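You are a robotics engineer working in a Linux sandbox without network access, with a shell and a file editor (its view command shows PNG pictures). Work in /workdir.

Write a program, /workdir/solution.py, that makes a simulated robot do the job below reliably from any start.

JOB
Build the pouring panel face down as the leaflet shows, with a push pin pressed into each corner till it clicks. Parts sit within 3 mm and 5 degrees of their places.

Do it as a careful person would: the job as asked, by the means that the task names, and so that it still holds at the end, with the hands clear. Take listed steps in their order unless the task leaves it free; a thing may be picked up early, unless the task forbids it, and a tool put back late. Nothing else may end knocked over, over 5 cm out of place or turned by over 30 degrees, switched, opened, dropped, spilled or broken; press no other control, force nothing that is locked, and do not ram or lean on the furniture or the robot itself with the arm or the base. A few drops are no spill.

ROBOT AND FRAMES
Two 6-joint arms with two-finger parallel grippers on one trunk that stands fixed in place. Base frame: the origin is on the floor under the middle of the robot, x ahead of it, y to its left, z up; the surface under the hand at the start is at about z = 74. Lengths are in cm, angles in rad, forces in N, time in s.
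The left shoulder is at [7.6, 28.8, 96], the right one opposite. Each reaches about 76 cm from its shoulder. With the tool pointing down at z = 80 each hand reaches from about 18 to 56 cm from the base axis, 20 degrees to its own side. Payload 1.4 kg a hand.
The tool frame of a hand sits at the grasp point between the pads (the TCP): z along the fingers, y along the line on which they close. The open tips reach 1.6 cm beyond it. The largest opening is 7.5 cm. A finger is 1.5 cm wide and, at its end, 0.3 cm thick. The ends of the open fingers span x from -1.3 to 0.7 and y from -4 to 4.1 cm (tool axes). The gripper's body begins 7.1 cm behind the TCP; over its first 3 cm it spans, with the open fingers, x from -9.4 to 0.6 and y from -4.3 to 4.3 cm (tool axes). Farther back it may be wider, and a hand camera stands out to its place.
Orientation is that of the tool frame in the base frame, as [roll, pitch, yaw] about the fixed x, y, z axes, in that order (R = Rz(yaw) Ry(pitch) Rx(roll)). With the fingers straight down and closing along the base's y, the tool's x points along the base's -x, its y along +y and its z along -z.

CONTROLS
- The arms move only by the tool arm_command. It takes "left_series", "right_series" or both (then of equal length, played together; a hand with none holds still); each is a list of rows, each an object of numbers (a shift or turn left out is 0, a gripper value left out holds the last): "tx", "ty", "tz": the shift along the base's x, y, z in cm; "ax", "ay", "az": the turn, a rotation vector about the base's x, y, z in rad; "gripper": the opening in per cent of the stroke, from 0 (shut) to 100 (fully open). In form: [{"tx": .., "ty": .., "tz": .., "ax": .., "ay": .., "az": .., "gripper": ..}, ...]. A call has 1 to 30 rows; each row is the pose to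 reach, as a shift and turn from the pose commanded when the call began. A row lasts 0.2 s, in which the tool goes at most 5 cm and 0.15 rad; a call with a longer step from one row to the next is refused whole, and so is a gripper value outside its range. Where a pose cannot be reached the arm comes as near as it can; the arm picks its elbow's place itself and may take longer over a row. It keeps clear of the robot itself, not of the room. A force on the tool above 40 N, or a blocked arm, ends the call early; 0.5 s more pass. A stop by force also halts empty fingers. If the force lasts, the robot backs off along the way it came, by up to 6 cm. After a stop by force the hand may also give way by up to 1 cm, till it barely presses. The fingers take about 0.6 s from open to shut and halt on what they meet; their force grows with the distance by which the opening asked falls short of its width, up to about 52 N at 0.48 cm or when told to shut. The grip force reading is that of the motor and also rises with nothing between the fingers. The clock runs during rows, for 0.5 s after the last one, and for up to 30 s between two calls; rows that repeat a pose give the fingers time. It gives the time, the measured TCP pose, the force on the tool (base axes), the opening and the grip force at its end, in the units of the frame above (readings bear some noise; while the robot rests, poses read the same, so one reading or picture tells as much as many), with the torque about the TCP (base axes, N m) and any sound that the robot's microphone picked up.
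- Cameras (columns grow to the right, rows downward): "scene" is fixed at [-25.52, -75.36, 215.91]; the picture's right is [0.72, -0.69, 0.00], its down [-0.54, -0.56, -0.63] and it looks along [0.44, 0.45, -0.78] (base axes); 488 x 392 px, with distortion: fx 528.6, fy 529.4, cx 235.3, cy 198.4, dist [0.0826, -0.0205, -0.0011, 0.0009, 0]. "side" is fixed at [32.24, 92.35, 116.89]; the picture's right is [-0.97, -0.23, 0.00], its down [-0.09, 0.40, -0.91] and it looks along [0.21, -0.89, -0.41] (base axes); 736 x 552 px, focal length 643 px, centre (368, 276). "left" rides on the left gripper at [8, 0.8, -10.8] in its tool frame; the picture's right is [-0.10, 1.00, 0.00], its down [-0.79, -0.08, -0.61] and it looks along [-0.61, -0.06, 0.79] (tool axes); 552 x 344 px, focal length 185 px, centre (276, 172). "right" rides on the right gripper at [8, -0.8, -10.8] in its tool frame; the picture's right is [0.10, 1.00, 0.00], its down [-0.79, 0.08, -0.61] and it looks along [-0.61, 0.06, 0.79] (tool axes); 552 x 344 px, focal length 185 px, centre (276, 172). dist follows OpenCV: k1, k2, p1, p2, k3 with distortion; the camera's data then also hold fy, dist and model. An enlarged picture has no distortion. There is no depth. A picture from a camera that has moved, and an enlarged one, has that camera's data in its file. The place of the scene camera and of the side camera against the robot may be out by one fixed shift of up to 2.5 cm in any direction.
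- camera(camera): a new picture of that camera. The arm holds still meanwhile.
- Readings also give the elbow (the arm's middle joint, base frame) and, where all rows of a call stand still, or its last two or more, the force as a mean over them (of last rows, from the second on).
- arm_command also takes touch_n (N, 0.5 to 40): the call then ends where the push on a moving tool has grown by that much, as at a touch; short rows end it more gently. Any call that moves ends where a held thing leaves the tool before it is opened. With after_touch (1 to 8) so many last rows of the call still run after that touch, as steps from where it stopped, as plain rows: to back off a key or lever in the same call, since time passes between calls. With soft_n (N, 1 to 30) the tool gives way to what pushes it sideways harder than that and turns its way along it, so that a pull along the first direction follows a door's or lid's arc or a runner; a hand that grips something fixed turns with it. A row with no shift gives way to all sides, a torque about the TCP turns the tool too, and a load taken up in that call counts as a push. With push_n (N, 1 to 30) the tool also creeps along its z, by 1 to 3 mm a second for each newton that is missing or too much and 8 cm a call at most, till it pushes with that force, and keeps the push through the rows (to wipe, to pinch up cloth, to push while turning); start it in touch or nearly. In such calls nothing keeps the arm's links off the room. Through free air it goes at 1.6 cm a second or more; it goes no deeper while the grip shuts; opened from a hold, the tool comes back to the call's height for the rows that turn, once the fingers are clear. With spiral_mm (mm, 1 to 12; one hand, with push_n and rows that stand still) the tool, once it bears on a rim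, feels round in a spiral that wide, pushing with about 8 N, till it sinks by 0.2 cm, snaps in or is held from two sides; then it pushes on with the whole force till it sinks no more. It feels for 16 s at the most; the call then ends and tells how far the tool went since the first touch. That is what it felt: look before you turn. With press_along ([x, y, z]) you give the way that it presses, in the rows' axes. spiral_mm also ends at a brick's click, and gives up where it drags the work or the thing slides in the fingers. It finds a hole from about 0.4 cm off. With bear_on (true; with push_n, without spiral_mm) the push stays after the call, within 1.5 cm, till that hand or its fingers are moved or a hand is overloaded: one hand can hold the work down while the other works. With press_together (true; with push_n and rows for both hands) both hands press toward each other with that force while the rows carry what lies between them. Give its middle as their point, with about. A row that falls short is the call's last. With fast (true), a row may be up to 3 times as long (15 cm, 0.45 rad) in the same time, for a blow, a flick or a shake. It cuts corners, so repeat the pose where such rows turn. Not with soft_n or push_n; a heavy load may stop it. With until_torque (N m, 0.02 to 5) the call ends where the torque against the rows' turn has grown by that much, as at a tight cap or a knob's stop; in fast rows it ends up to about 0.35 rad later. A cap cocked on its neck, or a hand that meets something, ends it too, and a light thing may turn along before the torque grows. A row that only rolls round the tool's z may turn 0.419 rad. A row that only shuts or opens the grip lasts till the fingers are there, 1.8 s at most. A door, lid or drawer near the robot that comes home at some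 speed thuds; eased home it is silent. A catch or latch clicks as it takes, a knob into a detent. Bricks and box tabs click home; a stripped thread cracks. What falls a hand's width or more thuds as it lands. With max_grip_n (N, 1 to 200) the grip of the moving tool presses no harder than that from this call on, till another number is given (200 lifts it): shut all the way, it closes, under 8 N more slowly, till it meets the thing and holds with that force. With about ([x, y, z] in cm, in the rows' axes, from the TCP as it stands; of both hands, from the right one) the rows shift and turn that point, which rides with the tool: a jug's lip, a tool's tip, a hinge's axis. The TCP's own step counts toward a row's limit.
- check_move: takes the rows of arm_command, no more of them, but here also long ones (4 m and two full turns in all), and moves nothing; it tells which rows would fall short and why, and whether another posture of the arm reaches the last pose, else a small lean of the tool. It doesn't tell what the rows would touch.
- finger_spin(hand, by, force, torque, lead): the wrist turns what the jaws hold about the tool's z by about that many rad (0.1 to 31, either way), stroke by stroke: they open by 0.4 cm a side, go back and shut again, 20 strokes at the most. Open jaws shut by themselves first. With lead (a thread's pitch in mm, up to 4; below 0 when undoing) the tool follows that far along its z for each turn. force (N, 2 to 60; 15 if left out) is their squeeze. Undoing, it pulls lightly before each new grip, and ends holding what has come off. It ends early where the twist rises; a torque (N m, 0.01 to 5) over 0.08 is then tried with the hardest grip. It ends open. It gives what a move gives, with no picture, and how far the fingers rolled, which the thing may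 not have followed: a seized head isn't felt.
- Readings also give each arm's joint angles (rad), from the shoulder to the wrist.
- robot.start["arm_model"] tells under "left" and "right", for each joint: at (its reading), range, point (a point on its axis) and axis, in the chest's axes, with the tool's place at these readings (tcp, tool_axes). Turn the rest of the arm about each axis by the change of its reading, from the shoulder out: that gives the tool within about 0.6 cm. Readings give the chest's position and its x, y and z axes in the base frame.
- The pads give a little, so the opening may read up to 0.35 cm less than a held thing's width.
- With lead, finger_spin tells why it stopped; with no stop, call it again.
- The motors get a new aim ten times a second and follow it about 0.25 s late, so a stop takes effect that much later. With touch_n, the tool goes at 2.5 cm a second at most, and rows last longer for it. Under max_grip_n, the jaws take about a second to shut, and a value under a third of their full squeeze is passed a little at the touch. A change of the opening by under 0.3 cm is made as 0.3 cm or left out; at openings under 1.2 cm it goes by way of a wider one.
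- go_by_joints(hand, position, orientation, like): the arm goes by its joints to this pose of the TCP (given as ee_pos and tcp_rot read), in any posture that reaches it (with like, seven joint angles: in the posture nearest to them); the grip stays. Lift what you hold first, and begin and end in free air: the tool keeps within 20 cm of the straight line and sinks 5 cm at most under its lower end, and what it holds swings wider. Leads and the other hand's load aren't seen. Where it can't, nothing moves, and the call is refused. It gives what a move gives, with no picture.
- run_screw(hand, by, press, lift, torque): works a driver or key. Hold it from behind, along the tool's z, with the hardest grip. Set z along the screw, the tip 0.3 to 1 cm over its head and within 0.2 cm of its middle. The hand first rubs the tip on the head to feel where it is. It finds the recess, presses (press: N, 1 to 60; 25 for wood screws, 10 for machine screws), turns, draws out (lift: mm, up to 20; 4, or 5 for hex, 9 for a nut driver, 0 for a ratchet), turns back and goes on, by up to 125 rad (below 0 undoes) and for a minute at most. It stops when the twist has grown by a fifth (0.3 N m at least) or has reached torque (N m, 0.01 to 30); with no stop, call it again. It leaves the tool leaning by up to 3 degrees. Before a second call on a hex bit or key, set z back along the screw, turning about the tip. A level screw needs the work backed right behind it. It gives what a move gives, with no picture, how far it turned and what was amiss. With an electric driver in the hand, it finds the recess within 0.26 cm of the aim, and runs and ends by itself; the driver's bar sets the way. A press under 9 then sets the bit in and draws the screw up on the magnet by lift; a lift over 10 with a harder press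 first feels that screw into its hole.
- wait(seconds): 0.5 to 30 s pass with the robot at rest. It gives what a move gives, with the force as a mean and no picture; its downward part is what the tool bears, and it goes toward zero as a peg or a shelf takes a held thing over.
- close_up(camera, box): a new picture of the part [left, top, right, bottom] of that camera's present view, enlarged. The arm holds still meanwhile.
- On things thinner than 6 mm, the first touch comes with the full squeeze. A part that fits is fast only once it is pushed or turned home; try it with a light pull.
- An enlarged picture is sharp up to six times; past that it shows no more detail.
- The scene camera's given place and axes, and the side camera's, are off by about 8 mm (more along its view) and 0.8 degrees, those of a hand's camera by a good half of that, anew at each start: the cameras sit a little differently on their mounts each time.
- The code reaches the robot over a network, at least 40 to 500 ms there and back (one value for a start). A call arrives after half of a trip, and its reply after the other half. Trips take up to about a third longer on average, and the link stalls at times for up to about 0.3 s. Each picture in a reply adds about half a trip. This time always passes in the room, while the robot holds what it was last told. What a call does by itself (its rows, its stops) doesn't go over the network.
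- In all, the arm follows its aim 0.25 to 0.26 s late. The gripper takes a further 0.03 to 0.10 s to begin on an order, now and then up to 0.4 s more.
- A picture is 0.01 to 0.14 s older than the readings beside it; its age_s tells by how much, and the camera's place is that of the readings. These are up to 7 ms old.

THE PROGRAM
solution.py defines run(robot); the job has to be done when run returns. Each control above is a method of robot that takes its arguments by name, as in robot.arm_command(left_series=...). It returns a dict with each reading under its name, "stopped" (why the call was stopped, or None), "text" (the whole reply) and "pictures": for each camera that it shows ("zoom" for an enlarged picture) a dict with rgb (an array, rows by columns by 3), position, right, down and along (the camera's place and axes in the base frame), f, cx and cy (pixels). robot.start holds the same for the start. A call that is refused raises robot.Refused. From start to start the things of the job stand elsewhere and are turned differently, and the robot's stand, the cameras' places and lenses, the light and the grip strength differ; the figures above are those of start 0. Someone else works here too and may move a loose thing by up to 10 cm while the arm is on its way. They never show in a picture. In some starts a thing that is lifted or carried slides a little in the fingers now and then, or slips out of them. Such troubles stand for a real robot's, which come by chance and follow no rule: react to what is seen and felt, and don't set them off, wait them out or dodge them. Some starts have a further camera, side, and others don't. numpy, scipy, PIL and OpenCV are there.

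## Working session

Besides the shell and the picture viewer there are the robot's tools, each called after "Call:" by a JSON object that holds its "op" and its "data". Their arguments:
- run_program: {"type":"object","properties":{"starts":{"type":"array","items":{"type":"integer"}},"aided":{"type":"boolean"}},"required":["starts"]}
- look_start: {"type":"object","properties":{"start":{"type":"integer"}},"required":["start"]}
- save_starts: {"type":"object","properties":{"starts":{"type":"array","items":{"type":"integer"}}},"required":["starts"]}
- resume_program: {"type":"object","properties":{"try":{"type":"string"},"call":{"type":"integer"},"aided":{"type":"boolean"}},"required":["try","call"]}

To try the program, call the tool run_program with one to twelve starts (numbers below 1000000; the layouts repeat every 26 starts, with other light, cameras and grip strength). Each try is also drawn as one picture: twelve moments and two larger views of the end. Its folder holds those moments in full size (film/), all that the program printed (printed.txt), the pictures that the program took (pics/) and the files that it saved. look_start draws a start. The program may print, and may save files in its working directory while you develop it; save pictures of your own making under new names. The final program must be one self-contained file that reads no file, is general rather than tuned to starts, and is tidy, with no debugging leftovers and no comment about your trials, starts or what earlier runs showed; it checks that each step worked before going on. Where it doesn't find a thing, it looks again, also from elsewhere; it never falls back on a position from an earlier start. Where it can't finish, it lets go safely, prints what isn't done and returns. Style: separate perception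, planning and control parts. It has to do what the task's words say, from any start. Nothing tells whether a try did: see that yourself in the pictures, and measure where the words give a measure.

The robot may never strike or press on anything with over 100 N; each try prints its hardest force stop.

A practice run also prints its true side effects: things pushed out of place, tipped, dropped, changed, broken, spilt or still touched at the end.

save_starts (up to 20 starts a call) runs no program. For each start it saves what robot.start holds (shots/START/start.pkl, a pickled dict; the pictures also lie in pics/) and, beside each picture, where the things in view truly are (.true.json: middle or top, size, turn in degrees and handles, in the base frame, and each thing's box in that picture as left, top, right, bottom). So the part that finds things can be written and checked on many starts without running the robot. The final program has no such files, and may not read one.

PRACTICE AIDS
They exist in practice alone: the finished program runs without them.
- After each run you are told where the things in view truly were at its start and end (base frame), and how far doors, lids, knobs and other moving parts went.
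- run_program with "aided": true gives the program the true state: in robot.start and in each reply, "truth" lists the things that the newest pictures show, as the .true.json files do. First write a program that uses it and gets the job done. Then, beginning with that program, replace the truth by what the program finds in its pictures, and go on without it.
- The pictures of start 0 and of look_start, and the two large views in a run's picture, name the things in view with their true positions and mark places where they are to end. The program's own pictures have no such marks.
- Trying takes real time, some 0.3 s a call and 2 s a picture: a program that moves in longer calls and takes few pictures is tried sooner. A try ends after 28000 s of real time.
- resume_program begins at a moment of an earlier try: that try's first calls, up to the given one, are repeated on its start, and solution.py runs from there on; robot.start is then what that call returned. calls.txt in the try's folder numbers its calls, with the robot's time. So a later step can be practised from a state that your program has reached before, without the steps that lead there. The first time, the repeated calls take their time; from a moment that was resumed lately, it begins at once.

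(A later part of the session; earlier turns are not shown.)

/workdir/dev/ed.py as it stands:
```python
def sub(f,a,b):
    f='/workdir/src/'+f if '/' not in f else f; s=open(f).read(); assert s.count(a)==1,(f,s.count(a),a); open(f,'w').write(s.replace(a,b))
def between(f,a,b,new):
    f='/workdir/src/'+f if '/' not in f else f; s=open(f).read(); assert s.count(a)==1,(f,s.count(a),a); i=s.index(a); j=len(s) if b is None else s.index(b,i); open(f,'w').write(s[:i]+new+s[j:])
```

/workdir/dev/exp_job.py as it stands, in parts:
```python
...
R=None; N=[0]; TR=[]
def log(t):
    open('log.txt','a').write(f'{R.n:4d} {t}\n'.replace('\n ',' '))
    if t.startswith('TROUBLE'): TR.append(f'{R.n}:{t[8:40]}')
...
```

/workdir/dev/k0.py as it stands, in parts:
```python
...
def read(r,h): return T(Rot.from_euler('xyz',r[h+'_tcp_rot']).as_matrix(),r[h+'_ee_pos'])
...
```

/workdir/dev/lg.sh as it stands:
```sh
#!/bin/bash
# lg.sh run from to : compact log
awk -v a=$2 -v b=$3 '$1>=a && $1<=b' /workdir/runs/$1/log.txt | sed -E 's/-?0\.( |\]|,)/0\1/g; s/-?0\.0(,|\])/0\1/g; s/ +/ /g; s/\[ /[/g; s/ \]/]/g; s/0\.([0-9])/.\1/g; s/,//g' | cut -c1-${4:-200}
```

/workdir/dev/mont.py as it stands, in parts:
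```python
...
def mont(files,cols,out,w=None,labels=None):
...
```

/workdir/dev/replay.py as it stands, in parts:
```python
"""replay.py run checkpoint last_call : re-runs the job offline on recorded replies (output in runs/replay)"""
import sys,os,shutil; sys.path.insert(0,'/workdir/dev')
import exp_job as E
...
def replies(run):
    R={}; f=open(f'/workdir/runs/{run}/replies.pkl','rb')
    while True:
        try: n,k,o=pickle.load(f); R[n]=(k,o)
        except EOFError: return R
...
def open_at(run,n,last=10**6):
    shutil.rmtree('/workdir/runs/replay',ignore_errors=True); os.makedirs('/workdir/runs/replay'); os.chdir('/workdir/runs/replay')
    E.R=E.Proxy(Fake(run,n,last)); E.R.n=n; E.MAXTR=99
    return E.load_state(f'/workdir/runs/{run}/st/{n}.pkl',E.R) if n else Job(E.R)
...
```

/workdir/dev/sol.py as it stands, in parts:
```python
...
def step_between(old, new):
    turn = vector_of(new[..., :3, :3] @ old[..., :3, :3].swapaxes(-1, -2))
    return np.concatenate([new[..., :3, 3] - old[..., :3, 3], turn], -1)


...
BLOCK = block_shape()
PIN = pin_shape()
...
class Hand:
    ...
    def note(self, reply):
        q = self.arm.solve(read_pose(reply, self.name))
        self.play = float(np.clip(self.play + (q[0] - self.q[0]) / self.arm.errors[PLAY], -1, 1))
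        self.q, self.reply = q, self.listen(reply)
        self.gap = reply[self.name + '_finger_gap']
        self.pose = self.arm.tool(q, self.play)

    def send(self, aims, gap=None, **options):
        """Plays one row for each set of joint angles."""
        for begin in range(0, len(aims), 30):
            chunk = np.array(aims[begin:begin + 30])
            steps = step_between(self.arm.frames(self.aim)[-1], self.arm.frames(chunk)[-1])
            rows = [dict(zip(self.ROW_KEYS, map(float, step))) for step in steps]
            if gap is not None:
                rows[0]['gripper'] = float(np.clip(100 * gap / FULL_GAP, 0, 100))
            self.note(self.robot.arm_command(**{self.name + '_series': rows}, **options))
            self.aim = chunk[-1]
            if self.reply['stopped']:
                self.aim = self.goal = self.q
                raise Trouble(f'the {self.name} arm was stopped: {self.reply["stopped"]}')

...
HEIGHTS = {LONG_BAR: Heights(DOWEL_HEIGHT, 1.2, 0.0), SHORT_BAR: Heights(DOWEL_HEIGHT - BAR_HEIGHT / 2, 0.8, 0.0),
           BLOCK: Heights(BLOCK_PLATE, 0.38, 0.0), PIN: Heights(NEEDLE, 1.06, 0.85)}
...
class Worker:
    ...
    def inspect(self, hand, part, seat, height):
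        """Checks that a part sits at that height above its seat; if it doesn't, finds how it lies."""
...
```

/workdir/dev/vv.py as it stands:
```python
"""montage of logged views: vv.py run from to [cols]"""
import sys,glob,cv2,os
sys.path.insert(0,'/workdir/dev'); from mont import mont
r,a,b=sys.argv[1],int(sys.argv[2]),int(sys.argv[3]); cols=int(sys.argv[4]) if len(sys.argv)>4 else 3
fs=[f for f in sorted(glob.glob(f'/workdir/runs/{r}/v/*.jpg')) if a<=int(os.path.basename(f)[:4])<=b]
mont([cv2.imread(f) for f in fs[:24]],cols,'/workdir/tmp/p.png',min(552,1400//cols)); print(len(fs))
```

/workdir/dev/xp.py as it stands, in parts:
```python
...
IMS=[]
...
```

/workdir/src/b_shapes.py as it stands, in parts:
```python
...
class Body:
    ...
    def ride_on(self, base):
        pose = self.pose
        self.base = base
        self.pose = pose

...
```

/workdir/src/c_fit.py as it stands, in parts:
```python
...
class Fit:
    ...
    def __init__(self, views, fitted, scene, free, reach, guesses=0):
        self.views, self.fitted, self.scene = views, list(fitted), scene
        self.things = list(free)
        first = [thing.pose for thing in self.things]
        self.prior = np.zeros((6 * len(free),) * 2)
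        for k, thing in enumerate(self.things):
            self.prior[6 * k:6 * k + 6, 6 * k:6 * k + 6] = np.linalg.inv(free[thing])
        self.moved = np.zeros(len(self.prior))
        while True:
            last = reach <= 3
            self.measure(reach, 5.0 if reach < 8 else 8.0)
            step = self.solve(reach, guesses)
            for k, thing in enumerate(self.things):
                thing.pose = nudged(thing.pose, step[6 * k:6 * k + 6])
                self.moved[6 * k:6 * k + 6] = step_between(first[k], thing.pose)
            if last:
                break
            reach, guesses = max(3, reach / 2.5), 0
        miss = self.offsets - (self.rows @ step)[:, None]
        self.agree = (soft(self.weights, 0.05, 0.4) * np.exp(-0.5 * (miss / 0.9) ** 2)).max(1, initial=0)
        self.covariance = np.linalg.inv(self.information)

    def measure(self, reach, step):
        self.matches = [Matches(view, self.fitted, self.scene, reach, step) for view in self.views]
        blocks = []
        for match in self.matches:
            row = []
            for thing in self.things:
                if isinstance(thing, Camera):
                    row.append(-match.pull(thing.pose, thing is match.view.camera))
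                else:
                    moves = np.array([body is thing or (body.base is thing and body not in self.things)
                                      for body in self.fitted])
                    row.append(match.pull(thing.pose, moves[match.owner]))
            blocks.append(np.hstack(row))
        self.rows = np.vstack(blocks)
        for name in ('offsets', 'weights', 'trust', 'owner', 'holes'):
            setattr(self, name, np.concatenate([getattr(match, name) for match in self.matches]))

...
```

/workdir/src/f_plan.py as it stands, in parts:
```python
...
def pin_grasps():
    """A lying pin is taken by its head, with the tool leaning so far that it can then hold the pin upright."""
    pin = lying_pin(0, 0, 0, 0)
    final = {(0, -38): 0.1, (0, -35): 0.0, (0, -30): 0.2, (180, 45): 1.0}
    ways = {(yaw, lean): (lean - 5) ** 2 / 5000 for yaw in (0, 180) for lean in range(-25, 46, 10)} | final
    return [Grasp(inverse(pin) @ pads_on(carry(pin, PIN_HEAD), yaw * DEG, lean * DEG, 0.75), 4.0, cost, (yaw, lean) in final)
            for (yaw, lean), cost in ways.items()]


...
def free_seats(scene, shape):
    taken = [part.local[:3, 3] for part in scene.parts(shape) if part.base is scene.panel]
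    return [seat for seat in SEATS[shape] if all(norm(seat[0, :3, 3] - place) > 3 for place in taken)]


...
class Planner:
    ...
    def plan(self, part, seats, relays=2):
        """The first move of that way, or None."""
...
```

Call:
{"op": "run_program", "data": {"starts": [4,7,18]}}

```text
start 4: the program ran to its end; ended at 1203 s after 771 calls; force stops 0; side effects: pp pin2 is still touched; picture: runs/026_start4/film.png
truly, at the start (base frame, cm): long bar middle [39.5, 32.9, 75.0], turned -1.0 degrees; short bar middle [40.1, -9.3, 75.0], turned -4.0 degrees; long bar middle [47.7, 40.0, 75.0], turned -168.0 degrees; short bar middle [41.1, -15.1, 75.0], turned 1.0 degrees; corner block middle [56.4, 50.3, 74.9], turned 140.0 degrees; corner block middle [29.3, 56.9, 74.9], turned -168.0 degrees; corner block middle [41.8, -28.8, 74.9], turned 16.0 degrees; corner block middle [52.6, -33.5, 74.9], turned 76.0 degrees; blue push pin middle [37.8, -6.6, 75.2], turned -104.0 degrees; blue push pin middle [53.5, -23.0, 75.4], turned 163.0 degrees; blue push pin middle [56.7, -2.4, 75.2], turned 166.0 degrees; blue push pin middle [69.8, -22.9, 75.2], turned -9.0 degrees; birch panel middle [42.0, 12.0, 75.9], turned -90.0 degrees
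truly, at the end (base frame, cm): long bar middle [50.9, 12.0, 75.9], turned -90.0 degrees; short bar middle [41.9, 23.5, 75.9], turned 0.0 degrees; long bar middle [33.0, 11.9, 75.9], turned 90.0 degrees; short bar middle [42.0, 0.5, 75.9], turned 0.0 degrees; corner block middle [34.6, 21.9, 76.4], turned 90.0 degrees; corner block middle [49.3, 22.0, 76.4], turned 0.0 degrees; corner block middle [34.7, 2.0, 76.4], turned -179.0 degrees; corner block middle [49.4, 2.1, 76.4], turned -89.0 degrees; blue push pin middle [38.1, -5.1, 75.2], turned -100.0 degrees; blue push pin middle [53.5, -23.0, 75.4], turned 163.0 degrees; blue push pin middle [50.3, 23.4, 83.9], turned 104.0 degrees; blue push pin middle [69.8, -22.9, 75.2], turned -9.0 degrees; birch panel middle [42.0, 12.0, 75.9], turned -90.0 degrees; panel leaflet middle [75.7, 9.1, 87.3], turned -98.0 degrees
LEFT [0, 0, 0, 4] real 553 troubles ['645:the push pin does not go on its ', '716:the push pin does not go on its ', '770:the push pin does not go on its ']

start 7: the program ran to its end; ended at 912 s after 739 calls; force stops 0; side effects: pp corner3 is still touched; picture: runs/026_start7/film.png
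truly, at the start (base frame, cm): long bar middle [40.6, 32.5, 75.0], turned -177.0 degrees; short bar middle [32.9, -9.5, 75.0], turned 1.0 degrees; long bar middle [37.5, 42.7, 75.0], turned -11.0 degrees; short bar middle [34.5, -14.8, 75.0], turned -1.0 degrees; corner block middle [29.5, 54.5, 74.9], turned 65.0 degrees; corner block middle [39.5, 54.9, 74.9], turned -14.0 degrees; corner block middle [37.6, -31.3, 74.9], turned -41.0 degrees; corner block middle [24.2, -21.0, 74.9], turned -94.0 degrees; blue push pin middle [40.3, -4.4, 75.3], turned -38.0 degrees; blue push pin middle [57.0, 1.9, 75.2], turned -94.0 degrees; blue push pin middle [52.2, 12.4, 75.2], turned -137.0 degrees; blue push pin middle [55.9, -17.5, 75.2], turned -120.0 degrees; birch panel middle [37.0, 12.0, 75.9], turned -90.0 degrees
truly, at the end (base frame, cm): long bar middle [27.9, 12.1, 75.9], turned 90.0 degrees; short bar middle [37.0, 23.6, 75.9], turned 0.0 degrees; long bar middle [46.0, 12.0, 75.9], turned -90.0 degrees; short bar middle [37.0, 0.5, 75.9], turned 0.0 degrees; corner block middle [44.3, 2.1, 76.4], turned -90.0 degrees; corner block middle [44.4, 22.0, 76.4], turned 0.0 degrees; corner block middle [29.7, 22.0, 76.4], turned 90.0 degrees; corner block middle [29.2, 1.8, 81.5], turned 180.0 degrees; blue push pin middle [45.4, -8.3, 75.2], turned -118.0 degrees; blue push pin middle [57.0, 1.9, 75.2], turned -94.0 degrees; blue push pin middle [52.2, 12.4, 75.2], turned -137.0 degrees; blue push pin middle [55.9, -17.5, 75.2], turned -120.0 degrees; birch panel middle [37.0, 12.0, 75.9], turned -90.0 degrees; panel leaflet middle [73.4, 7.8, 87.3], turned -88.0 degrees
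LEFT [0, 0, 1, 4] real 442 troubles ['456:a corner block does not sit righ', '570:a corner block does not sit righ', '738:the corner block does not go on ']

start 18: the program ran to its end; ended at 863 s after 714 calls; force stops 0; side effects: none; picture: runs/026_start18/film.png
truly, at the start (base frame, cm): long bar middle [60.7, 18.8, 75.0], turned -97.0 degrees; short bar middle [41.0, -8.9, 75.0], turned -1.0 degrees; long bar middle [53.3, 46.4, 75.0], turned -130.0 degrees; short bar middle [40.0, -32.7, 75.0], turned 177.0 degrees; corner block middle [38.2, 39.8, 74.9], turned 27.0 degrees; corner block middle [38.9, 60.1, 74.9], turned 83.0 degrees; corner block middle [36.6, -22.9, 74.9], turned -78.0 degrees; corner block middle [47.4, -16.9, 74.9], turned 77.0 degrees; blue push pin middle [25.5, -10.1, 75.2], turned -159.0 degrees; blue push pin middle [61.0, 1.9, 75.2], turned -134.0 degrees; blue push pin middle [55.7, -32.6, 75.2], turned -118.0 degrees; blue push pin middle [34.2, -15.6, 75.2], turned -110.0 degrees; birch panel middle [42.0, 12.0, 75.9], turned -90.0 degrees
truly, at the end (base frame, cm): long bar middle [33.0, 12.0, 75.9], turned 90.0 degrees; short bar middle [42.1, 0.4, 75.9], turned 0.0 degrees; long bar middle [51.0, 11.9, 75.9], turned 90.0 degrees; short bar middle [42.1, 23.4, 75.9], turned 180.0 degrees; corner block middle [49.4, 21.9, 76.4], turned 0.0 degrees; corner block middle [49.4, 2.0, 76.4], turned -90.0 degrees; corner block middle [34.7, 2.1, 76.4], turned -180.0 degrees; corner block middle [34.6, 21.9, 76.4], turned 89.0 degrees; blue push pin middle [25.5, -10.1, 75.2], turned -159.0 degrees; blue push pin middle [61.0, 1.9, 75.2], turned -134.0 degrees; blue push pin middle [55.7,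 -32.6, 75.2], turned -118.0 degrees; blue push pin middle [34.2, -15.6, 75.2], turned -110.0 degrees; birch panel middle [42.0, 12.0, 75.9], turned -90.0 degrees; panel leaflet middle [77.0, 11.8, 87.3], turned -88.0 degrees
LEFT [0, 0, 1, 4] real 401 troubles ['390:a short bar does not sit right', '434:a short bar does not sit right', '714:a corner block does not sit righ']
```

```bash
cd /workdir && dev/lg.sh 026_start4 535 625 170; echo; grep -h inspect runs/026_*/log.txt | awk '{printf "%s:%s/%s %s%s%s | ", $1,$3,$5,$7,$8,$9}'; python3 dev/vv.py 026_start4 560 640 4
```

```text
 542 entry [[-.04 .02 .62]]
 546 in [[0 .02 .05]]
 547 load .90/.92 all .85 gap 5.49 slip [-.09 -.19 .06 0 0 -.01] panel [.04 .01 -.01]
 547 seen [[-.02 .01 .09]]
 551 inspect .77 all .78 off [[-.03 -.01 -.02]]
 551 pick push pin left cost 1.1 from [57. -3. 75.] to [51. 0 77.] relay False q [.87 1.31 .79 1.07 2.39 -1.5]
 553 confirm .88 moved [-.19 -.1 -.09 .01 0 -.01]
 555 confirm .87 moved [.05 .17 .09 0 0 0]
 566 grip 1.88 miss [-.14 -.05 -.02]
 568 load .47/.47 all .47 gap 1.88 slip [-.32 .14 -.08 -.07 0 -.1] 
 568 mount push pin left cost .1 from [57. -3. 80] to [51. 23. 77.] relay False q [.49 .98 1.48 .8 2.4 -1.56]
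 571 load .45/.45 all .61 gap 1.88 slip [-.26 .13 -.06 -.07 .02 -.1] panel [-.06 .2 .03]
 574 load .45/.44 all .45 gap 1.88 slip [-.25 .13 -.07 -.07 .02 -.1] panel [0 -.01 0]
 578 entry [[-.01 -.06 1.39]]
 581 in [[.08 .03 1.05]]
 582 load .44/.43 all .46 gap 1.88 slip [-.22 .12 -.05 -.07 .03 -.1] panel [0 .03 0]
 582 seen [[.12 .03 1.06]]
 582 blocked [[.12 .03 1.06]]
 586 load .47/.46 all .47 gap 1.88 slip [-.23 .12 -.07 -.07 .03 -.1] panel [0 -.07 -.01]
 596 entry [[-.03 0 1.35]]
 599 blocked [[.06 .04 1.1]]
 603 load .47/.48 all .47 gap 1.88 slip [-.21 .12 -.06 -.08 .03 -.1] panel [0 .11 .01]
 609 entry [[.02 .06 1.44]]
 612 blocked [[.24 .03 1.24]]
 618 load .45/.45 all .44 gap 1.88 slip [-.21 .11 -.07 -.07 .03 -.09] panel [0 -.05 0]

194:0.83/0.76 [[-0.02,-0.02,-0.02], | 242:0.84/0.77 [[0.06,0.05,-0.07], | 312:0.79/0.80 [[0.02,0.04,-0.06], | 390:0.82/0.82 [[0.08,-0.05,-0.22], | 434:0.86/0.81 [[0.08,-0.05,-0.21], | 479:0.87/0.84 [[0.06,-0.01,-0.11], | 523:0.91/0.89 [[0.03,-0.02,-0.05]] | 628:0.70/0.80 [[0.04,-0.04,-0.05]] | 675:0.87/0.82 [[-0.02,0.09,0.0]] | 714:0.49/0.63 [[0.03,0.15,-0.07]] | 127:0.82/0.74 [[-0.03,-0.02,-0.09], | 192:0.86/0.78 [[0.03,-0.02,-0.02], | 233:0.95/0.92 [[-0.03,0.01,-0.03], | 272:0.98/0.92 [[-0.11,-0.0,0.07], | 338:0.78/0.81 [[-0.01,0.02,0.06]] | 403:0.76/0.80 [[-0.03,-0.07,0.11]] | 510:0.61/0.68 [[-0.09,0.06,0.02]] | 551:0.77/0.78 [[-0.03,-0.01,-0.02]] | 143:0.82/0.72 [[-0.03,-0.02,-0.07], | 186:0.86/0.82 [[-0.06,-0.04,-0.13], | 236:0.90/0.76 [[0.08,-0.02,-0.02], | 309:0.87/0.82 [[0.03,0.06,-0.12], | 350:0.65/0.77 [[0.01,0.01,-0.04]] | 390:0.64/0.76 [[0.0,-0.0,-0.04]] | 456:0.53/0.66 [[0.09,-0.0,-0.05]] | 570:0.52/0.56 [[0.15,-0.04,-0.11]] | 622:0.64/0.68 [[0.16,0.06,-0.13]] | 8
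```

View /workdir/tmp/p.png

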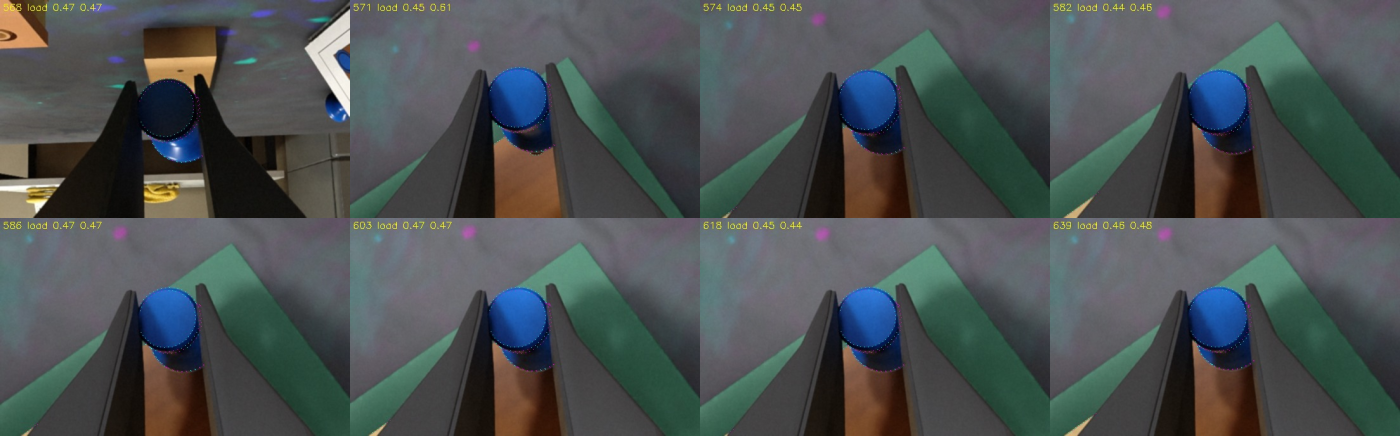

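```bash
cd /workdir && export OMP_NUM_THREADS=1 OPENBLAS_NUM_THREADS=1; python3 - <<'EOF'
import sys; sys.path.insert(0,'dev')
from ed import *
sub('c_fit.py',"""                    moves = np.array([body is thing or (body.base is thing and body not in self.things)
                                      for body in self.fitted])
""","""                    moves = np.array([thing in (body, body.base) for body in self.fitted])
""")
sub('c_fit.py',"        first = [thing.pose for thing in self.things]\n","")
sub('c_fit.py',"                self.moved[6 * k:6 * k + 6] = step_between(first[k], thing.pose)\n","            self.moved += step\n")
sub('f_plan.py',"(180, 45): 1.0}","(180, 45): 12.0}")
EOF
python3 dev/build.py; cat > dev/insp.py <<'EOF'
"""re-run the inspect fits of a run offline"""
import sys; sys.path.insert(0,'/workdir/dev')
import replay,exp_job as E,re,glob,os
from xp import *
for run in sys.argv[1:]:
    cps=sorted(int(os.path.basename(f)[:-4]) for f in glob.glob(f'/workdir/runs/{run}/st/*.pkl')); R=replay.replies(run)
    for l in open(f'/workdir/runs/{run}/log.txt'):
        if ' inspect ' not in l: continue
        n=int(l.split()[0]); c=max(k for k in cps if k<n); job=replay.open_at(run,c); hand=[h for h in job.robot.hands if h.load]
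        if not hand: continue
        hand=hand[0]; part=hand.load; m=job.planner.plan(part,free_seats(job.scene,part.shape)); first=n-(part.shape not in (PIN,BLOCK))
        for k in range(c+1,first):
            if R[k][0]=='arm_command': hand.note(R[k][1])
        hand.load=None; part.ride_on(None); E.R.n=E.R.r.n=first-1
        try: job.worker.inspect(hand,part,m.seat,HEIGHTS[part.shape].rest)
        except Trouble as t: print(t)
        print(run[4:],part.shape.name,open('log.txt').read().strip()); IMS.append(cv2.imread(sorted(glob.glob('v/*.jpg'))[-1])) if part.shape is BLOCK else 0
        if IMS: KEEP=globals().setdefault('KEEP',[]); KEEP.append(IMS.pop())
mont(KEEP[:12],4,'/workdir/tmp/p.png',350)
EOF
python3 dev/insp.py 026_start7 026_start18 | sed -E 's/ +/ /g; s/0\.([0-9])/.\1/g; s/,//g'
```

```text
start7 long bar 143 inspect .83 all .73 off [[-.03 -.01 .0] [-.03 -.01 -.0]]
start7 long bar 186 inspect .82 all .80 off [[-.05 .04 .0] [.06 .04 -.0]]
start7 short bar 236 inspect .94 all .77 off [[.08 -.03 -.0] [.08 -.05 -.0]]
start7 short bar 309 inspect .90 all .83 off [[.01 .03 -.0] [.01 -.01 .0]]
start7 corner block 350 inspect .94 all .93 off [[.01 .05 .0]]
start7 corner block 390 inspect .91 all .91 off [[.01 -.01 .0]]
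start7 corner block 456 inspect .90 all .83 off [[.03 -.01 .0]]
start7 corner block 570 inspect .94 all .84 off [[.0 .04 -.0]]
start7 corner block 622 inspect .97 all .88 off [[.11 .04 -.0]]
start18 long bar 194 inspect .85 all .77 off [[-.03 -.02 .0] [.01 -.02 -.0]]
start18 long bar 242 inspect .84 all .78 off [[.06 .06 .0] [.07 .06 -.0]]
start18 short bar 312 inspect .90 all .83 off [[.01 .05 .0] [.01 .04 .0]]
start18 short bar 390 inspect .92 all .86 off [[.07 .0 -.0] [.07 -.08 .0]]
start18 short bar 434 inspect .97 all .88 off [[.06 .09 -.0] [.06 .06 .0]]
start18 short bar 479 inspect .93 all .88 off [[.05 -.01 -.0] [.05 -.05 .0]]
start18 corner block 523 inspect .98 all .93 off [[.03 .0 .0]]
start18 corner block 628 inspect .95 all .94 off [[.05 -.01 .0]]
start18 corner block 675 inspect .88 all .81 off [[-.02 .09 .0]]
start18 corner block 714 inspect .80 all .77 off [[-.03 .04 .0]]
```

View /workdir/tmp/p.png

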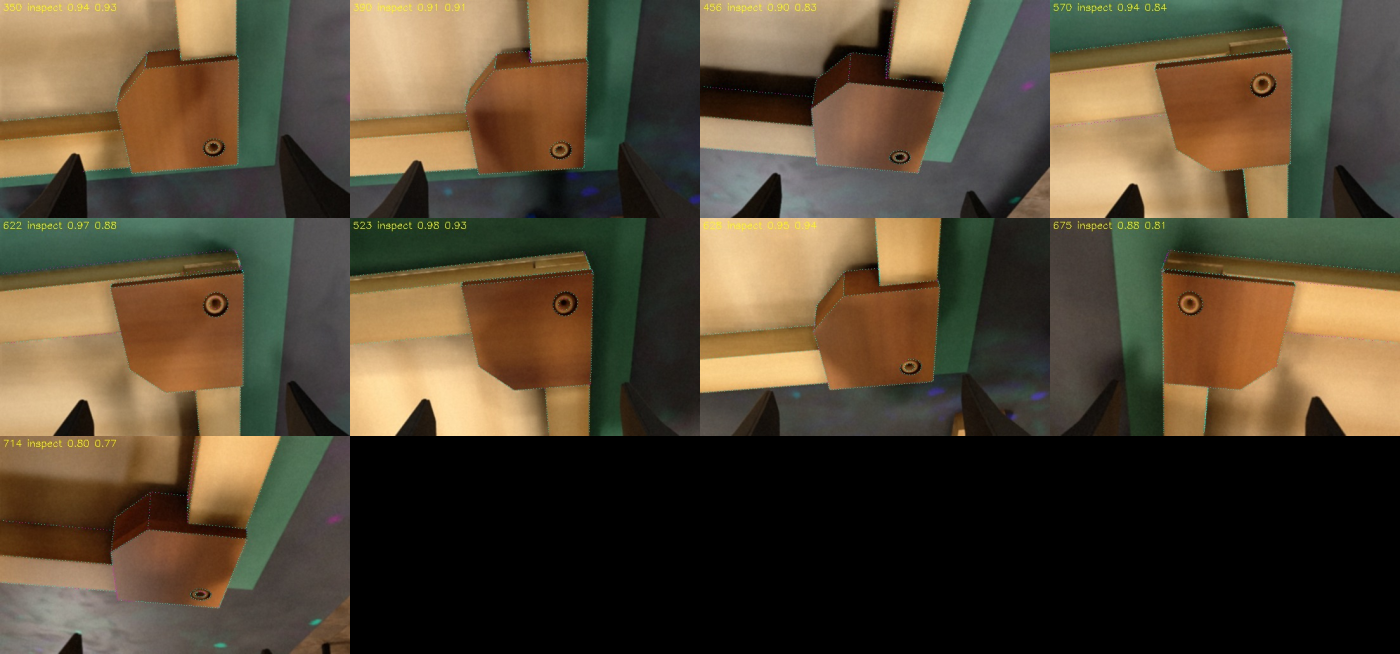

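```bash
cd /workdir && wc -l src/*.py && cat src/a_base.py src/b_shapes.py
```

```text
  129 src/a_base.py
  340 src/b_shapes.py
  289 src/c_fit.py
  194 src/d_find.py
  152 src/e_kinematics.py
  299 src/f_plan.py
  150 src/g_control.py
  151 src/h_survey.py
  207 src/i_skills.py
   76 src/j_job.py
 1987 total
"""Builds the pouring panel: long bars, short bars, corner blocks, push pins.

Geometry     poses and the shapes of the parts
Perception   finds parts and fits their edges in the pictures
Kinematics   the arms, and what their readings leave out
Planning     grasps, free places and clear paths
Control      moves, grips and presses
Job          the steps of the leaflet, each checked before the next

Lengths are in cm, angles in rad, forces in N; poses are 4 x 4 matrices, or stacks of them.
"""
import collections
import functools
import itertools

import cv2
import numpy as np
from scipy.linalg import eigh
from scipy.optimize import least_squares
from scipy.spatial import ConvexHull
from scipy.spatial.transform import Rotation


class Trouble(Exception):
    """A step did not go as planned."""


# ================================================================= geometry

UP = np.array([0.0, 0.0, 1.0])
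DEG = np.pi / 180


def rot_about(axis, angle):
    a, b = (axis + 1) % 3, (axis + 2) % 3
    rot = np.zeros(np.shape(angle) + (3, 3))
    rot[..., axis, axis] = 1
    rot[..., a, a] = rot[..., b, b] = np.cos(angle)
    rot[..., b, a] = np.sin(angle)
    rot[..., a, b] = -rot[..., b, a]
    return rot


rot_x, rot_y, rot_z = (functools.partial(rot_about, axis) for axis in range(3))


def rot_of(vector):
    return cv2.Rodrigues(np.array(vector, float))[0]


def vector_of(rot):
    return Rotation.from_matrix(rot.reshape(-1, 3, 3)).as_rotvec().reshape(rot.shape[:-1])


def make_pose(rot=np.eye(3), at=(0, 0, 0)):
    pose = np.zeros(np.broadcast_shapes(rot.shape[:-2], np.shape(at)[:-1]) + (4, 4))
    pose[..., :3, :3], pose[..., :3, 3], pose[..., 3, 3] = rot, at, 1
    return pose


def flat_pose(x, y, z, yaw=0.0):
    return make_pose(rot_z(yaw), np.stack(np.broadcast_arrays(x, y, z), -1))


def inverse(pose):
    rot = pose[..., :3, :3].swapaxes(-1, -2)
    return make_pose(rot, -(rot @ pose[..., :3, 3:])[..., 0])


def carry(pose, points):
    at = pose[..., None, :3, 3] if pose.ndim > 2 and np.ndim(points) > 1 else pose[..., :3, 3]
    return np.asarray(points, float) @ pose[..., :3, :3].swapaxes(-1, -2) + at


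def shifted(pose, by):
    return make_pose(pose[..., :3, :3], pose[..., :3, 3] + by)


def raised(pose, by):
    return shifted(pose, np.multiply.outer(by, UP))


def nudged(pose, step):
    """The pose shifted by step[:3] and turned about its own origin by step[3:]."""
    return make_pose(rot_of(step[3:]) @ pose[..., :3, :3], pose[..., :3, 3] + step[:3])


def step_between(old, new):
    turn = vector_of(new[..., :3, :3] @ old[..., :3, :3].swapaxes(-1, -2))
    return np.concatenate([new[..., :3, 3] - old[..., :3, 3], turn], -1)


def yaw_of(pose):
    return np.arctan2(pose[..., 1, 0], pose[..., 0, 0])


def wrap(angle):
    return (angle + np.pi) % (2 * np.pi) - np.pi


def norm(vectors):
    return np.linalg.norm(vectors, axis=-1)


def unit(vectors):
    vectors = np.asarray(vectors, float)
    return vectors / np.maximum(norm(vectors), 1e-12)[..., None]


def angle_between(a, b):
    return np.arccos(np.clip((unit(a) * unit(b)).sum(-1), -1, 1))


def turn_onto(a, b):
    """The smallest rotation that takes direction a to direction b."""
    return rot_of(unit(np.cross(a, b)) * angle_between(a, b))


def rolled(pose, toward):
    """The pose turned about its own z till its y is as near as it can be to a direction."""
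    x, y, _ = toward @ pose[:3, :3]
    return pose @ make_pose(rot_z(np.arctan2(-x, y)))


def grid(*axes):
    """Every combination of the axes' values, as one flat array for each axis."""
    return [axis.ravel() for axis in np.meshgrid(*axes, indexing='ij')]



TABLE, MAT, WOOD, DOWEL, CHERRY, BLUE, STEEL, HAND, HOLE, CARD = range(10)


class Shape:
    """Convex solids, with the edges of them that a camera can see."""

    def __init__(self, name):
        self.name = name
        self.solids = []     # (face normals, face offsets, material, middle, radius)
        self.corners = []    # the solids' vertices
        self.lines = []      # (from, to)
        self.rings = []      # (middle, radius, is a hole); their axis is z
        self.barrels = []    # (foot, radius, height); their axis is z

    def solid(self, points, material):
        points = np.array(points, float)
        faces = np.unique(ConvexHull(points).equations.round(7), axis=0)
        middle = (points.min(0) + points.max(0)) / 2
        self.solids.append((faces[:, :3], -faces[:, 3], material, middle, norm(points - middle).max()))
        self.corners.append(points)

    def prism(self, outline, low, high, material):
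        self.solid([(x, y, z) for x, y in outline for z in (low, high)], material)
        for a, b in zip(outline, outline[1:] + outline[:1]):
            for line in (((*a, low), (*b, low)), ((*a, high), (*b, high)), ((*a, low), (*a, high))):
                self.lines.append(np.array(line, float))

    def box(self, x0, x1, y0, y1, low, high, material):
        self.prism([(x0, y0), (x1, y0), (x1, y1), (x0, y1)], low, high, material)

    def turned(self, x, y, profile, material):
        """A convex body of revolution; profile lists (radius, z)."""
        around = np.arange(20) * np.pi / 10
        self.solid([(x + r * np.cos(a), y + r * np.sin(a), z) for r, z in profile for a in around], material)
        for (r0, z0), (r1, z1) in zip(profile, profile[1:]):
            if r0 == r1:
                self.barrels.append((np.array([x, y, z0]), r0, z1 - z0))

    def ring(self, x, y, z, radius, hole=False):
        self.rings.append((np.array([x, y, z], float), radius, hole))

    def edge_points(self, eye, spacing):
        """Points on the edges as seen from eye, their tangents, and which lie on a hole's rim."""
        lines = list(self.lines)
        for foot, radius, height in self.barrels:
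            away = eye - foot
            if np.hypot(*away[:2]) > 1.5 * radius:
                spread = np.arccos(radius / np.hypot(*away[:2]))
                for a in np.arctan2(away[1], away[0]) + np.array([spread, -spread]):
                    start = foot + radius * np.array([np.cos(a), np.sin(a), 0])
                    lines.append((start, start + height * UP))
        points, tangents, holes = [], [], []
        for a, b in lines:
            n = int(np.clip(round(norm(b - a) / spacing), 1, 150))
            points.append(a + np.outer((np.arange(n) + 0.5) / n, b - a))
            tangents.append(np.tile(unit(b - a), (n, 1)))
            holes.append(np.zeros(n, bool))
        for middle, radius, hole in self.rings:
            n = int(np.clip(2 * np.pi * radius / spacing, 10, 48))
            a = np.arange(n) * 2 * np.pi / n
            points.append(middle + radius * np.c_[np.cos(a), np.sin(a), 0 * a])
            tangents.append(np.c_[-np.sin(a), np.cos(a), 0 * a])
            holes.append(np.full(n, hole))
        return np.vstack(points), np.vstack(tangents), np.concatenate(holes)

    def cast(self, eye, rays, shrink=0.0):
        """Where rays from eye first meet the shape (in ray lengths), the material and the normal there."""
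        first = np.full(len(rays), np.inf)
        material = np.zeros(len(rays), int)
        normal = np.zeros((len(rays), 3))
        heading = unit(rays)
        for normals, offsets, stuff, middle, radius in self.solids:
            to_middle = middle - eye
            near = np.flatnonzero(to_middle @ to_middle - (heading @ to_middle) ** 2 < (radius + abs(shrink)) ** 2)
            if not len(near):
                continue
            slope = rays[near] @ normals.T + 1e-12
            reach = (offsets - shrink - normals @ eye) / slope
            entries = np.where(slope < 0, reach, -np.inf)
            entry = entries.max(1)
            hit = (entry < np.where(slope > 0, reach, np.inf).min(1)) & (entry > 0) & (entry < first[near])
            first[near[hit]] = entry[hit]
            material[near[hit]] = stuff
            normal[near[hit]] = normals[entries[hit].argmax(1)]
        return first, material, normal

    def distance(self, points):
        """How far points lie outside the shape; near its corners a little less than that."""
        return np.min([(points @ normals.T - offsets).max(1) for normals, offsets, *_ in self.solids], axis=0)

    def bounds(self):
        corners = np.vstack(self.corners)
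        return corners.min(0), corners.max(0)

    def skin(self):
        """Points all over the surface, closer together on small solids."""
        found = []
        for corners, (*_, radius) in zip(self.corners, self.solids):
            spacing = 0.45 if radius < 3 else 0.9
            points = [corners]
            for triangle in corners[ConvexHull(corners).simplices]:
                count = int(norm(triangle - np.roll(triangle, 1, 0)).max() / spacing * 2) + 2
                u, v = grid(*[np.linspace(0, 1, count)] * 2)
                points.append(np.c_[u, v, 1 - u - v][u + v < 1.001] @ triangle)
            points = np.vstack(points)
            points = points[np.unique(np.round(points / spacing), axis=0, return_index=True)[1]]
            found += [points, corners[:12]]
        return np.vstack(found)


TABLE_Z = 74.0
MAT_THICK = 0.3
PANEL_HALF = np.array([10.15, 12.7])
PANEL_THICK = 0.6
PANEL_Z = TABLE_Z + MAT_THICK + PANEL_THICK
BAR_HALF_WIDTH = 1.2
BAR_HEIGHT = 2.0
DOWELS = (PANEL_HALF - BAR_HALF_WIDTH) * [(1, 1), (-1, 1), (-1, -1), (1, -1)]
DOWEL_RADIUS = 0.49
DOWEL_HEIGHT = 2.5
HOLE_RADIUS = 0.54
BLOCK_HALF = 2.8
BLOCK_PLATE = 0.5
BLOCK_HEIGHT = 1.9
BLOCK_HOLE = np.array([-1.6, -1.6, BLOCK_HEIGHT])
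NEEDLE = 1.2
PIN_HEIGHT = 3.09
PIN_RADIUS = 1.29
PIN_HEAD = np.array([0, 0, 2.82])
PIN_SLOPE = 5.4 * DEG
FINGER_TIP = 1.52
FULL_GAP = 7.5


def panel_shape():
    """Origin: the middle of the upper face; y runs along the long sides."""
    shape = Shape('panel')
    shape.box(-PANEL_HALF[0], PANEL_HALF[0], -PANEL_HALF[1], PANEL_HALF[1], -PANEL_THICK, 0, WOOD)
    for x, y in DOWELS:
        shape.turned(x, y, [(DOWEL_RADIUS, 0), (DOWEL_RADIUS, DOWEL_HEIGHT - 0.2), (0.36, DOWEL_HEIGHT)], DOWEL)
        shape.ring(x, y, 0, DOWEL_RADIUS)
        shape.ring(x, y, DOWEL_HEIGHT, 0.26, hole=True)
    return shape


def mat_shape():
    shape = Shape('mat')
    shape.box(-13, 13, -15.5, 15.5, 0, MAT_THICK, MAT)
    return shape


def bar_shape(name, half, lap_below):
    """Origin: the middle of the underside; x runs along the bar."""
    shape = Shape(name)
    w, shoulder = BAR_HALF_WIDTH, half - 2 * BAR_HALF_WIDTH
    low, high = (0, BAR_HEIGHT / 2) if lap_below else (BAR_HEIGHT / 2, BAR_HEIGHT)
    shape.box(-half, half, -w, w, low, high, WOOD)
    shape.box(-shoulder, shoulder, -w, w, BAR_HEIGHT - high, BAR_HEIGHT - low, WOOD)
    for x in (w - half, half - w):
        shape.ring(x, 0, high, HOLE_RADIUS, hole=True)
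        shape.ring(x, 0, low, HOLE_RADIUS, hole=True)
    return shape


def block_shape():
    """Origin: under the middle of the plate, level with the foot's sole; the hole lies toward -x, -y."""
    shape = Shape('corner block')
    h, cut, inner = BLOCK_HALF, 1.2, -0.35
    shape.prism([(-h, -h), (h, -h), (h, cut), (cut, h), (-h, h)], BLOCK_HEIGHT - BLOCK_PLATE, BLOCK_HEIGHT, CHERRY)
    shape.prism([(inner, inner), (h, inner), (h, cut), (cut, h), (inner, h)], 0, BLOCK_HEIGHT - BLOCK_PLATE, CHERRY)
    shape.ring(*BLOCK_HOLE, HOLE_RADIUS, hole=True)
    shape.ring(*BLOCK_HOLE[:2], BLOCK_HEIGHT - BLOCK_PLATE, HOLE_RADIUS, hole=True)
    return shape


def pin_shape():
    """Origin: the root of the needle; z runs from there to the head."""
    shape = Shape('push pin')
    shape.turned(0, 0, [(PIN_RADIUS, 0), (PIN_RADIUS, 0.16), (1.21, 0.34), (0.75, 0.75)], BLUE)
    shape.turned(0, 0, [(0.75, 0.75), (0.65, 2.4)], BLUE)
    shape.turned(0, 0, [(0.65, 2.4), (1.01, 2.65), (1.01, 2.99), (0.89, PIN_HEIGHT)], BLUE)
    shape.turned(0, 0, [(0.09, -NEEDLE), (0.09, 0)], STEEL)
    for radius, z in ((PIN_RADIUS, 0), (PIN_RADIUS, 0.16), (1.01, 2.65), (1.01, 2.99), (0.89, PIN_HEIGHT)):
        shape.ring(0, 0, z, radius)
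    return shape


def rack_shape():
    shape = Shape('rack')
    shape.box(-11, 11, -1.8, 1.8, 0, 1.6, WOOD)
    return shape


def leaflet_shape():
    """Origin: the middle of the front foot; the board leans back along x."""
    shape = Shape('leaflet')
    shape.solid([(x, y, z) for x, z in ((0, 0), (15.2, 26.4), (18.5, 0)) for y in (-21, 21)], CARD)
    board = np.array([(0, -21, 0), (0, 21, 0), (15.2, 21, 26.4), (15.2, -21, 26.4)])
    shape.lines += zip(board, np.roll(board, 1, 0))
    return shape


def block_of(name, *limits):
    shape = Shape(name)
    shape.box(*limits, HAND)
    return shape


def stand_shape():
    """The robot's own stand and the feet of its arms, in the base frame."""
    shape = block_of('stand', -20, 15.5, -45, 45, 81, 90)
    for y in (-30, 30):
        shape.turned(6, y, [(6, 90), (6, 101)], HAND)
    return shape


@functools.lru_cache(maxsize=None)
def hand_shape(gap, side):
    """The gripper and its camera in the tool frame; side is -1 for the left hand and 1 for the right."""
    shape = Shape('hand')
    tip = [(0.73, FINGER_TIP, 0.25), (-0.45, FINGER_TIP, 0.25), (0.73, -1.3, 0.65), (-3.1, -1.3, 0.65)]
    root = tip[2:] + [(0.73, -5.4, 2.4), (-9.2, -5.5, 2.4), (0.73, -7, 2.4), (-9.2, -7, 2.4)]
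    for outward, outline in itertools.product((-1, 1), (tip, root)):
        shape.solid([(x, outward * (gap / 2 + y), z) for x, z, thick in outline for y in (0, thick)], HAND)
    shape.solid(list(itertools.product((-9.4, 0.7), (-4.3, 4.3), (-9.2, -6.4))), HAND)
    shape.solid(list(itertools.product((-7.3, -1.5), (-2.9, 2.9), (-14.3, -9.2))), HAND)
    shape.solid(list(itertools.product((7.7, 10.3), np.array([-1.4, 1.4]) - 0.8 * side, (-13.6, -10.9))), HAND)
    return shape


PANEL = panel_shape()
MAT_SHAPE = mat_shape()
LONG_BAR = bar_shape('long bar', PANEL_HALF[1], True)
SHORT_BAR = bar_shape('short bar', PANEL_HALF[0], False)
BLOCK = block_shape()
PIN = pin_shape()
RACK = rack_shape()
LEAFLET = leaflet_shape()
STAND = stand_shape()
PARTS = {LONG_BAR: 2, SHORT_BAR: 2, BLOCK: 4, PIN: 4}


def lying_pin(x, y, level, yaw):
    """A pin on its side with its middle over x, y and its head toward yaw."""
    middle = flat_pose(x, y, level + PIN_RADIUS - 1.5 * PIN_SLOPE, yaw)
    return middle @ make_pose(rot_y(np.pi / 2 + PIN_SLOPE)) @ make_pose(at=(0, 0, -1.5))


class Body:
    """A shape at a pose."""

    def __init__(self, shape, pose=np.eye(4)):
        self.shape = shape
        self.base = None    # the body or hand that this one rides on
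        self.pose = pose

    @property
    def pose(self):
        return self.local if self.base is None else self.base.pose @ self.local

    @pose.setter
    def pose(self, pose):
        self.local = pose if self.base is None else inverse(self.base.pose) @ pose

    def ride_on(self, base):
        pose = self.pose
        self.base = base
        self.pose = pose

    @property
    def middle(self):
        return carry(self.pose, np.mean(self.shape.bounds, 0))

    def cast(self, eye, rays, shrink=0.0):
        pose = self.pose
        rot = pose[:3, :3]
        first, material, normal = self.shape.cast((eye - pose[:3, 3]) @ rot, rays @ rot, shrink)
        return first, material, normal @ rot.T

    def clearance(self, points, within):
        """How near the points come to the body, or within if none comes that near."""
        pose = self.pose
        local = (points - pose[:3, 3]) @ pose[:3, :3]
        low, high = self.shape.bounds
        local = local[((local > low - within) & (local < high + within)).all(1)]
        return min(within, self.shape.distance(local).min()) if len(local) else within

    def corners(self):
        return carry(self.pose, np.vstack(self.shape.corners))


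def cast_all(bodies, eye, rays, shrink=0.0):
    first = np.full(len(rays), np.inf)
    material = np.full(len(rays), TABLE)
    normal = np.tile(UP, (len(rays), 1))
    for body in bodies:
        reach, stuff, face = body.cast(eye, rays, shrink)
        nearer = reach < first
        first[nearer], material[nearer], normal[nearer] = reach[nearer], stuff[nearer], face[nearer]
    return first, material, normal


class Scene:
    """What is known to stand where."""

    def __init__(self):
        self.things = []
        self.guards = [Body(STAND)]     # spaces to keep out of
        self.panel = None
        self.extent = None              # points that are surely on the table
        self.last_seen = {}             # by shape: where a part went missing

    def without(self, *bodies):
        return [thing for thing in self.things if thing not in bodies]

    def parts(self, shape):
        return [thing for thing in self.things if thing.shape is shape]

    def loose(self, shape):
        return [part for part in self.parts(shape) if part.base is not self.panel]

    def assembly(self):
        return [self.panel] + [thing for thing in self.things if thing.base is self.panel]

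    def clearance(self, points, *ignored):
        """How near the points come to anything, up to 2 cm; the leaflet is given a wider berth."""
        gaps = [points[:, 2].min() - TABLE_Z]
        for body in self.guards + self.without(*ignored):
            berth = 1.0 if body.shape is LEAFLET else 0.0
            gaps.append(body.clearance(points, 2 + berth) - berth)
        return min(gaps)

    def level(self, places, *ignored):
        """The height of whatever is uppermost at each place."""
        eye = np.r_[np.mean(places, 0)[:2], 1e4]
        rays = np.c_[places[:, :2], np.full(len(places), TABLE_Z)] - eye
        return 1e4 + np.minimum(cast_all(self.without(*ignored), eye, rays)[0], 1) * rays[:, 2]
```

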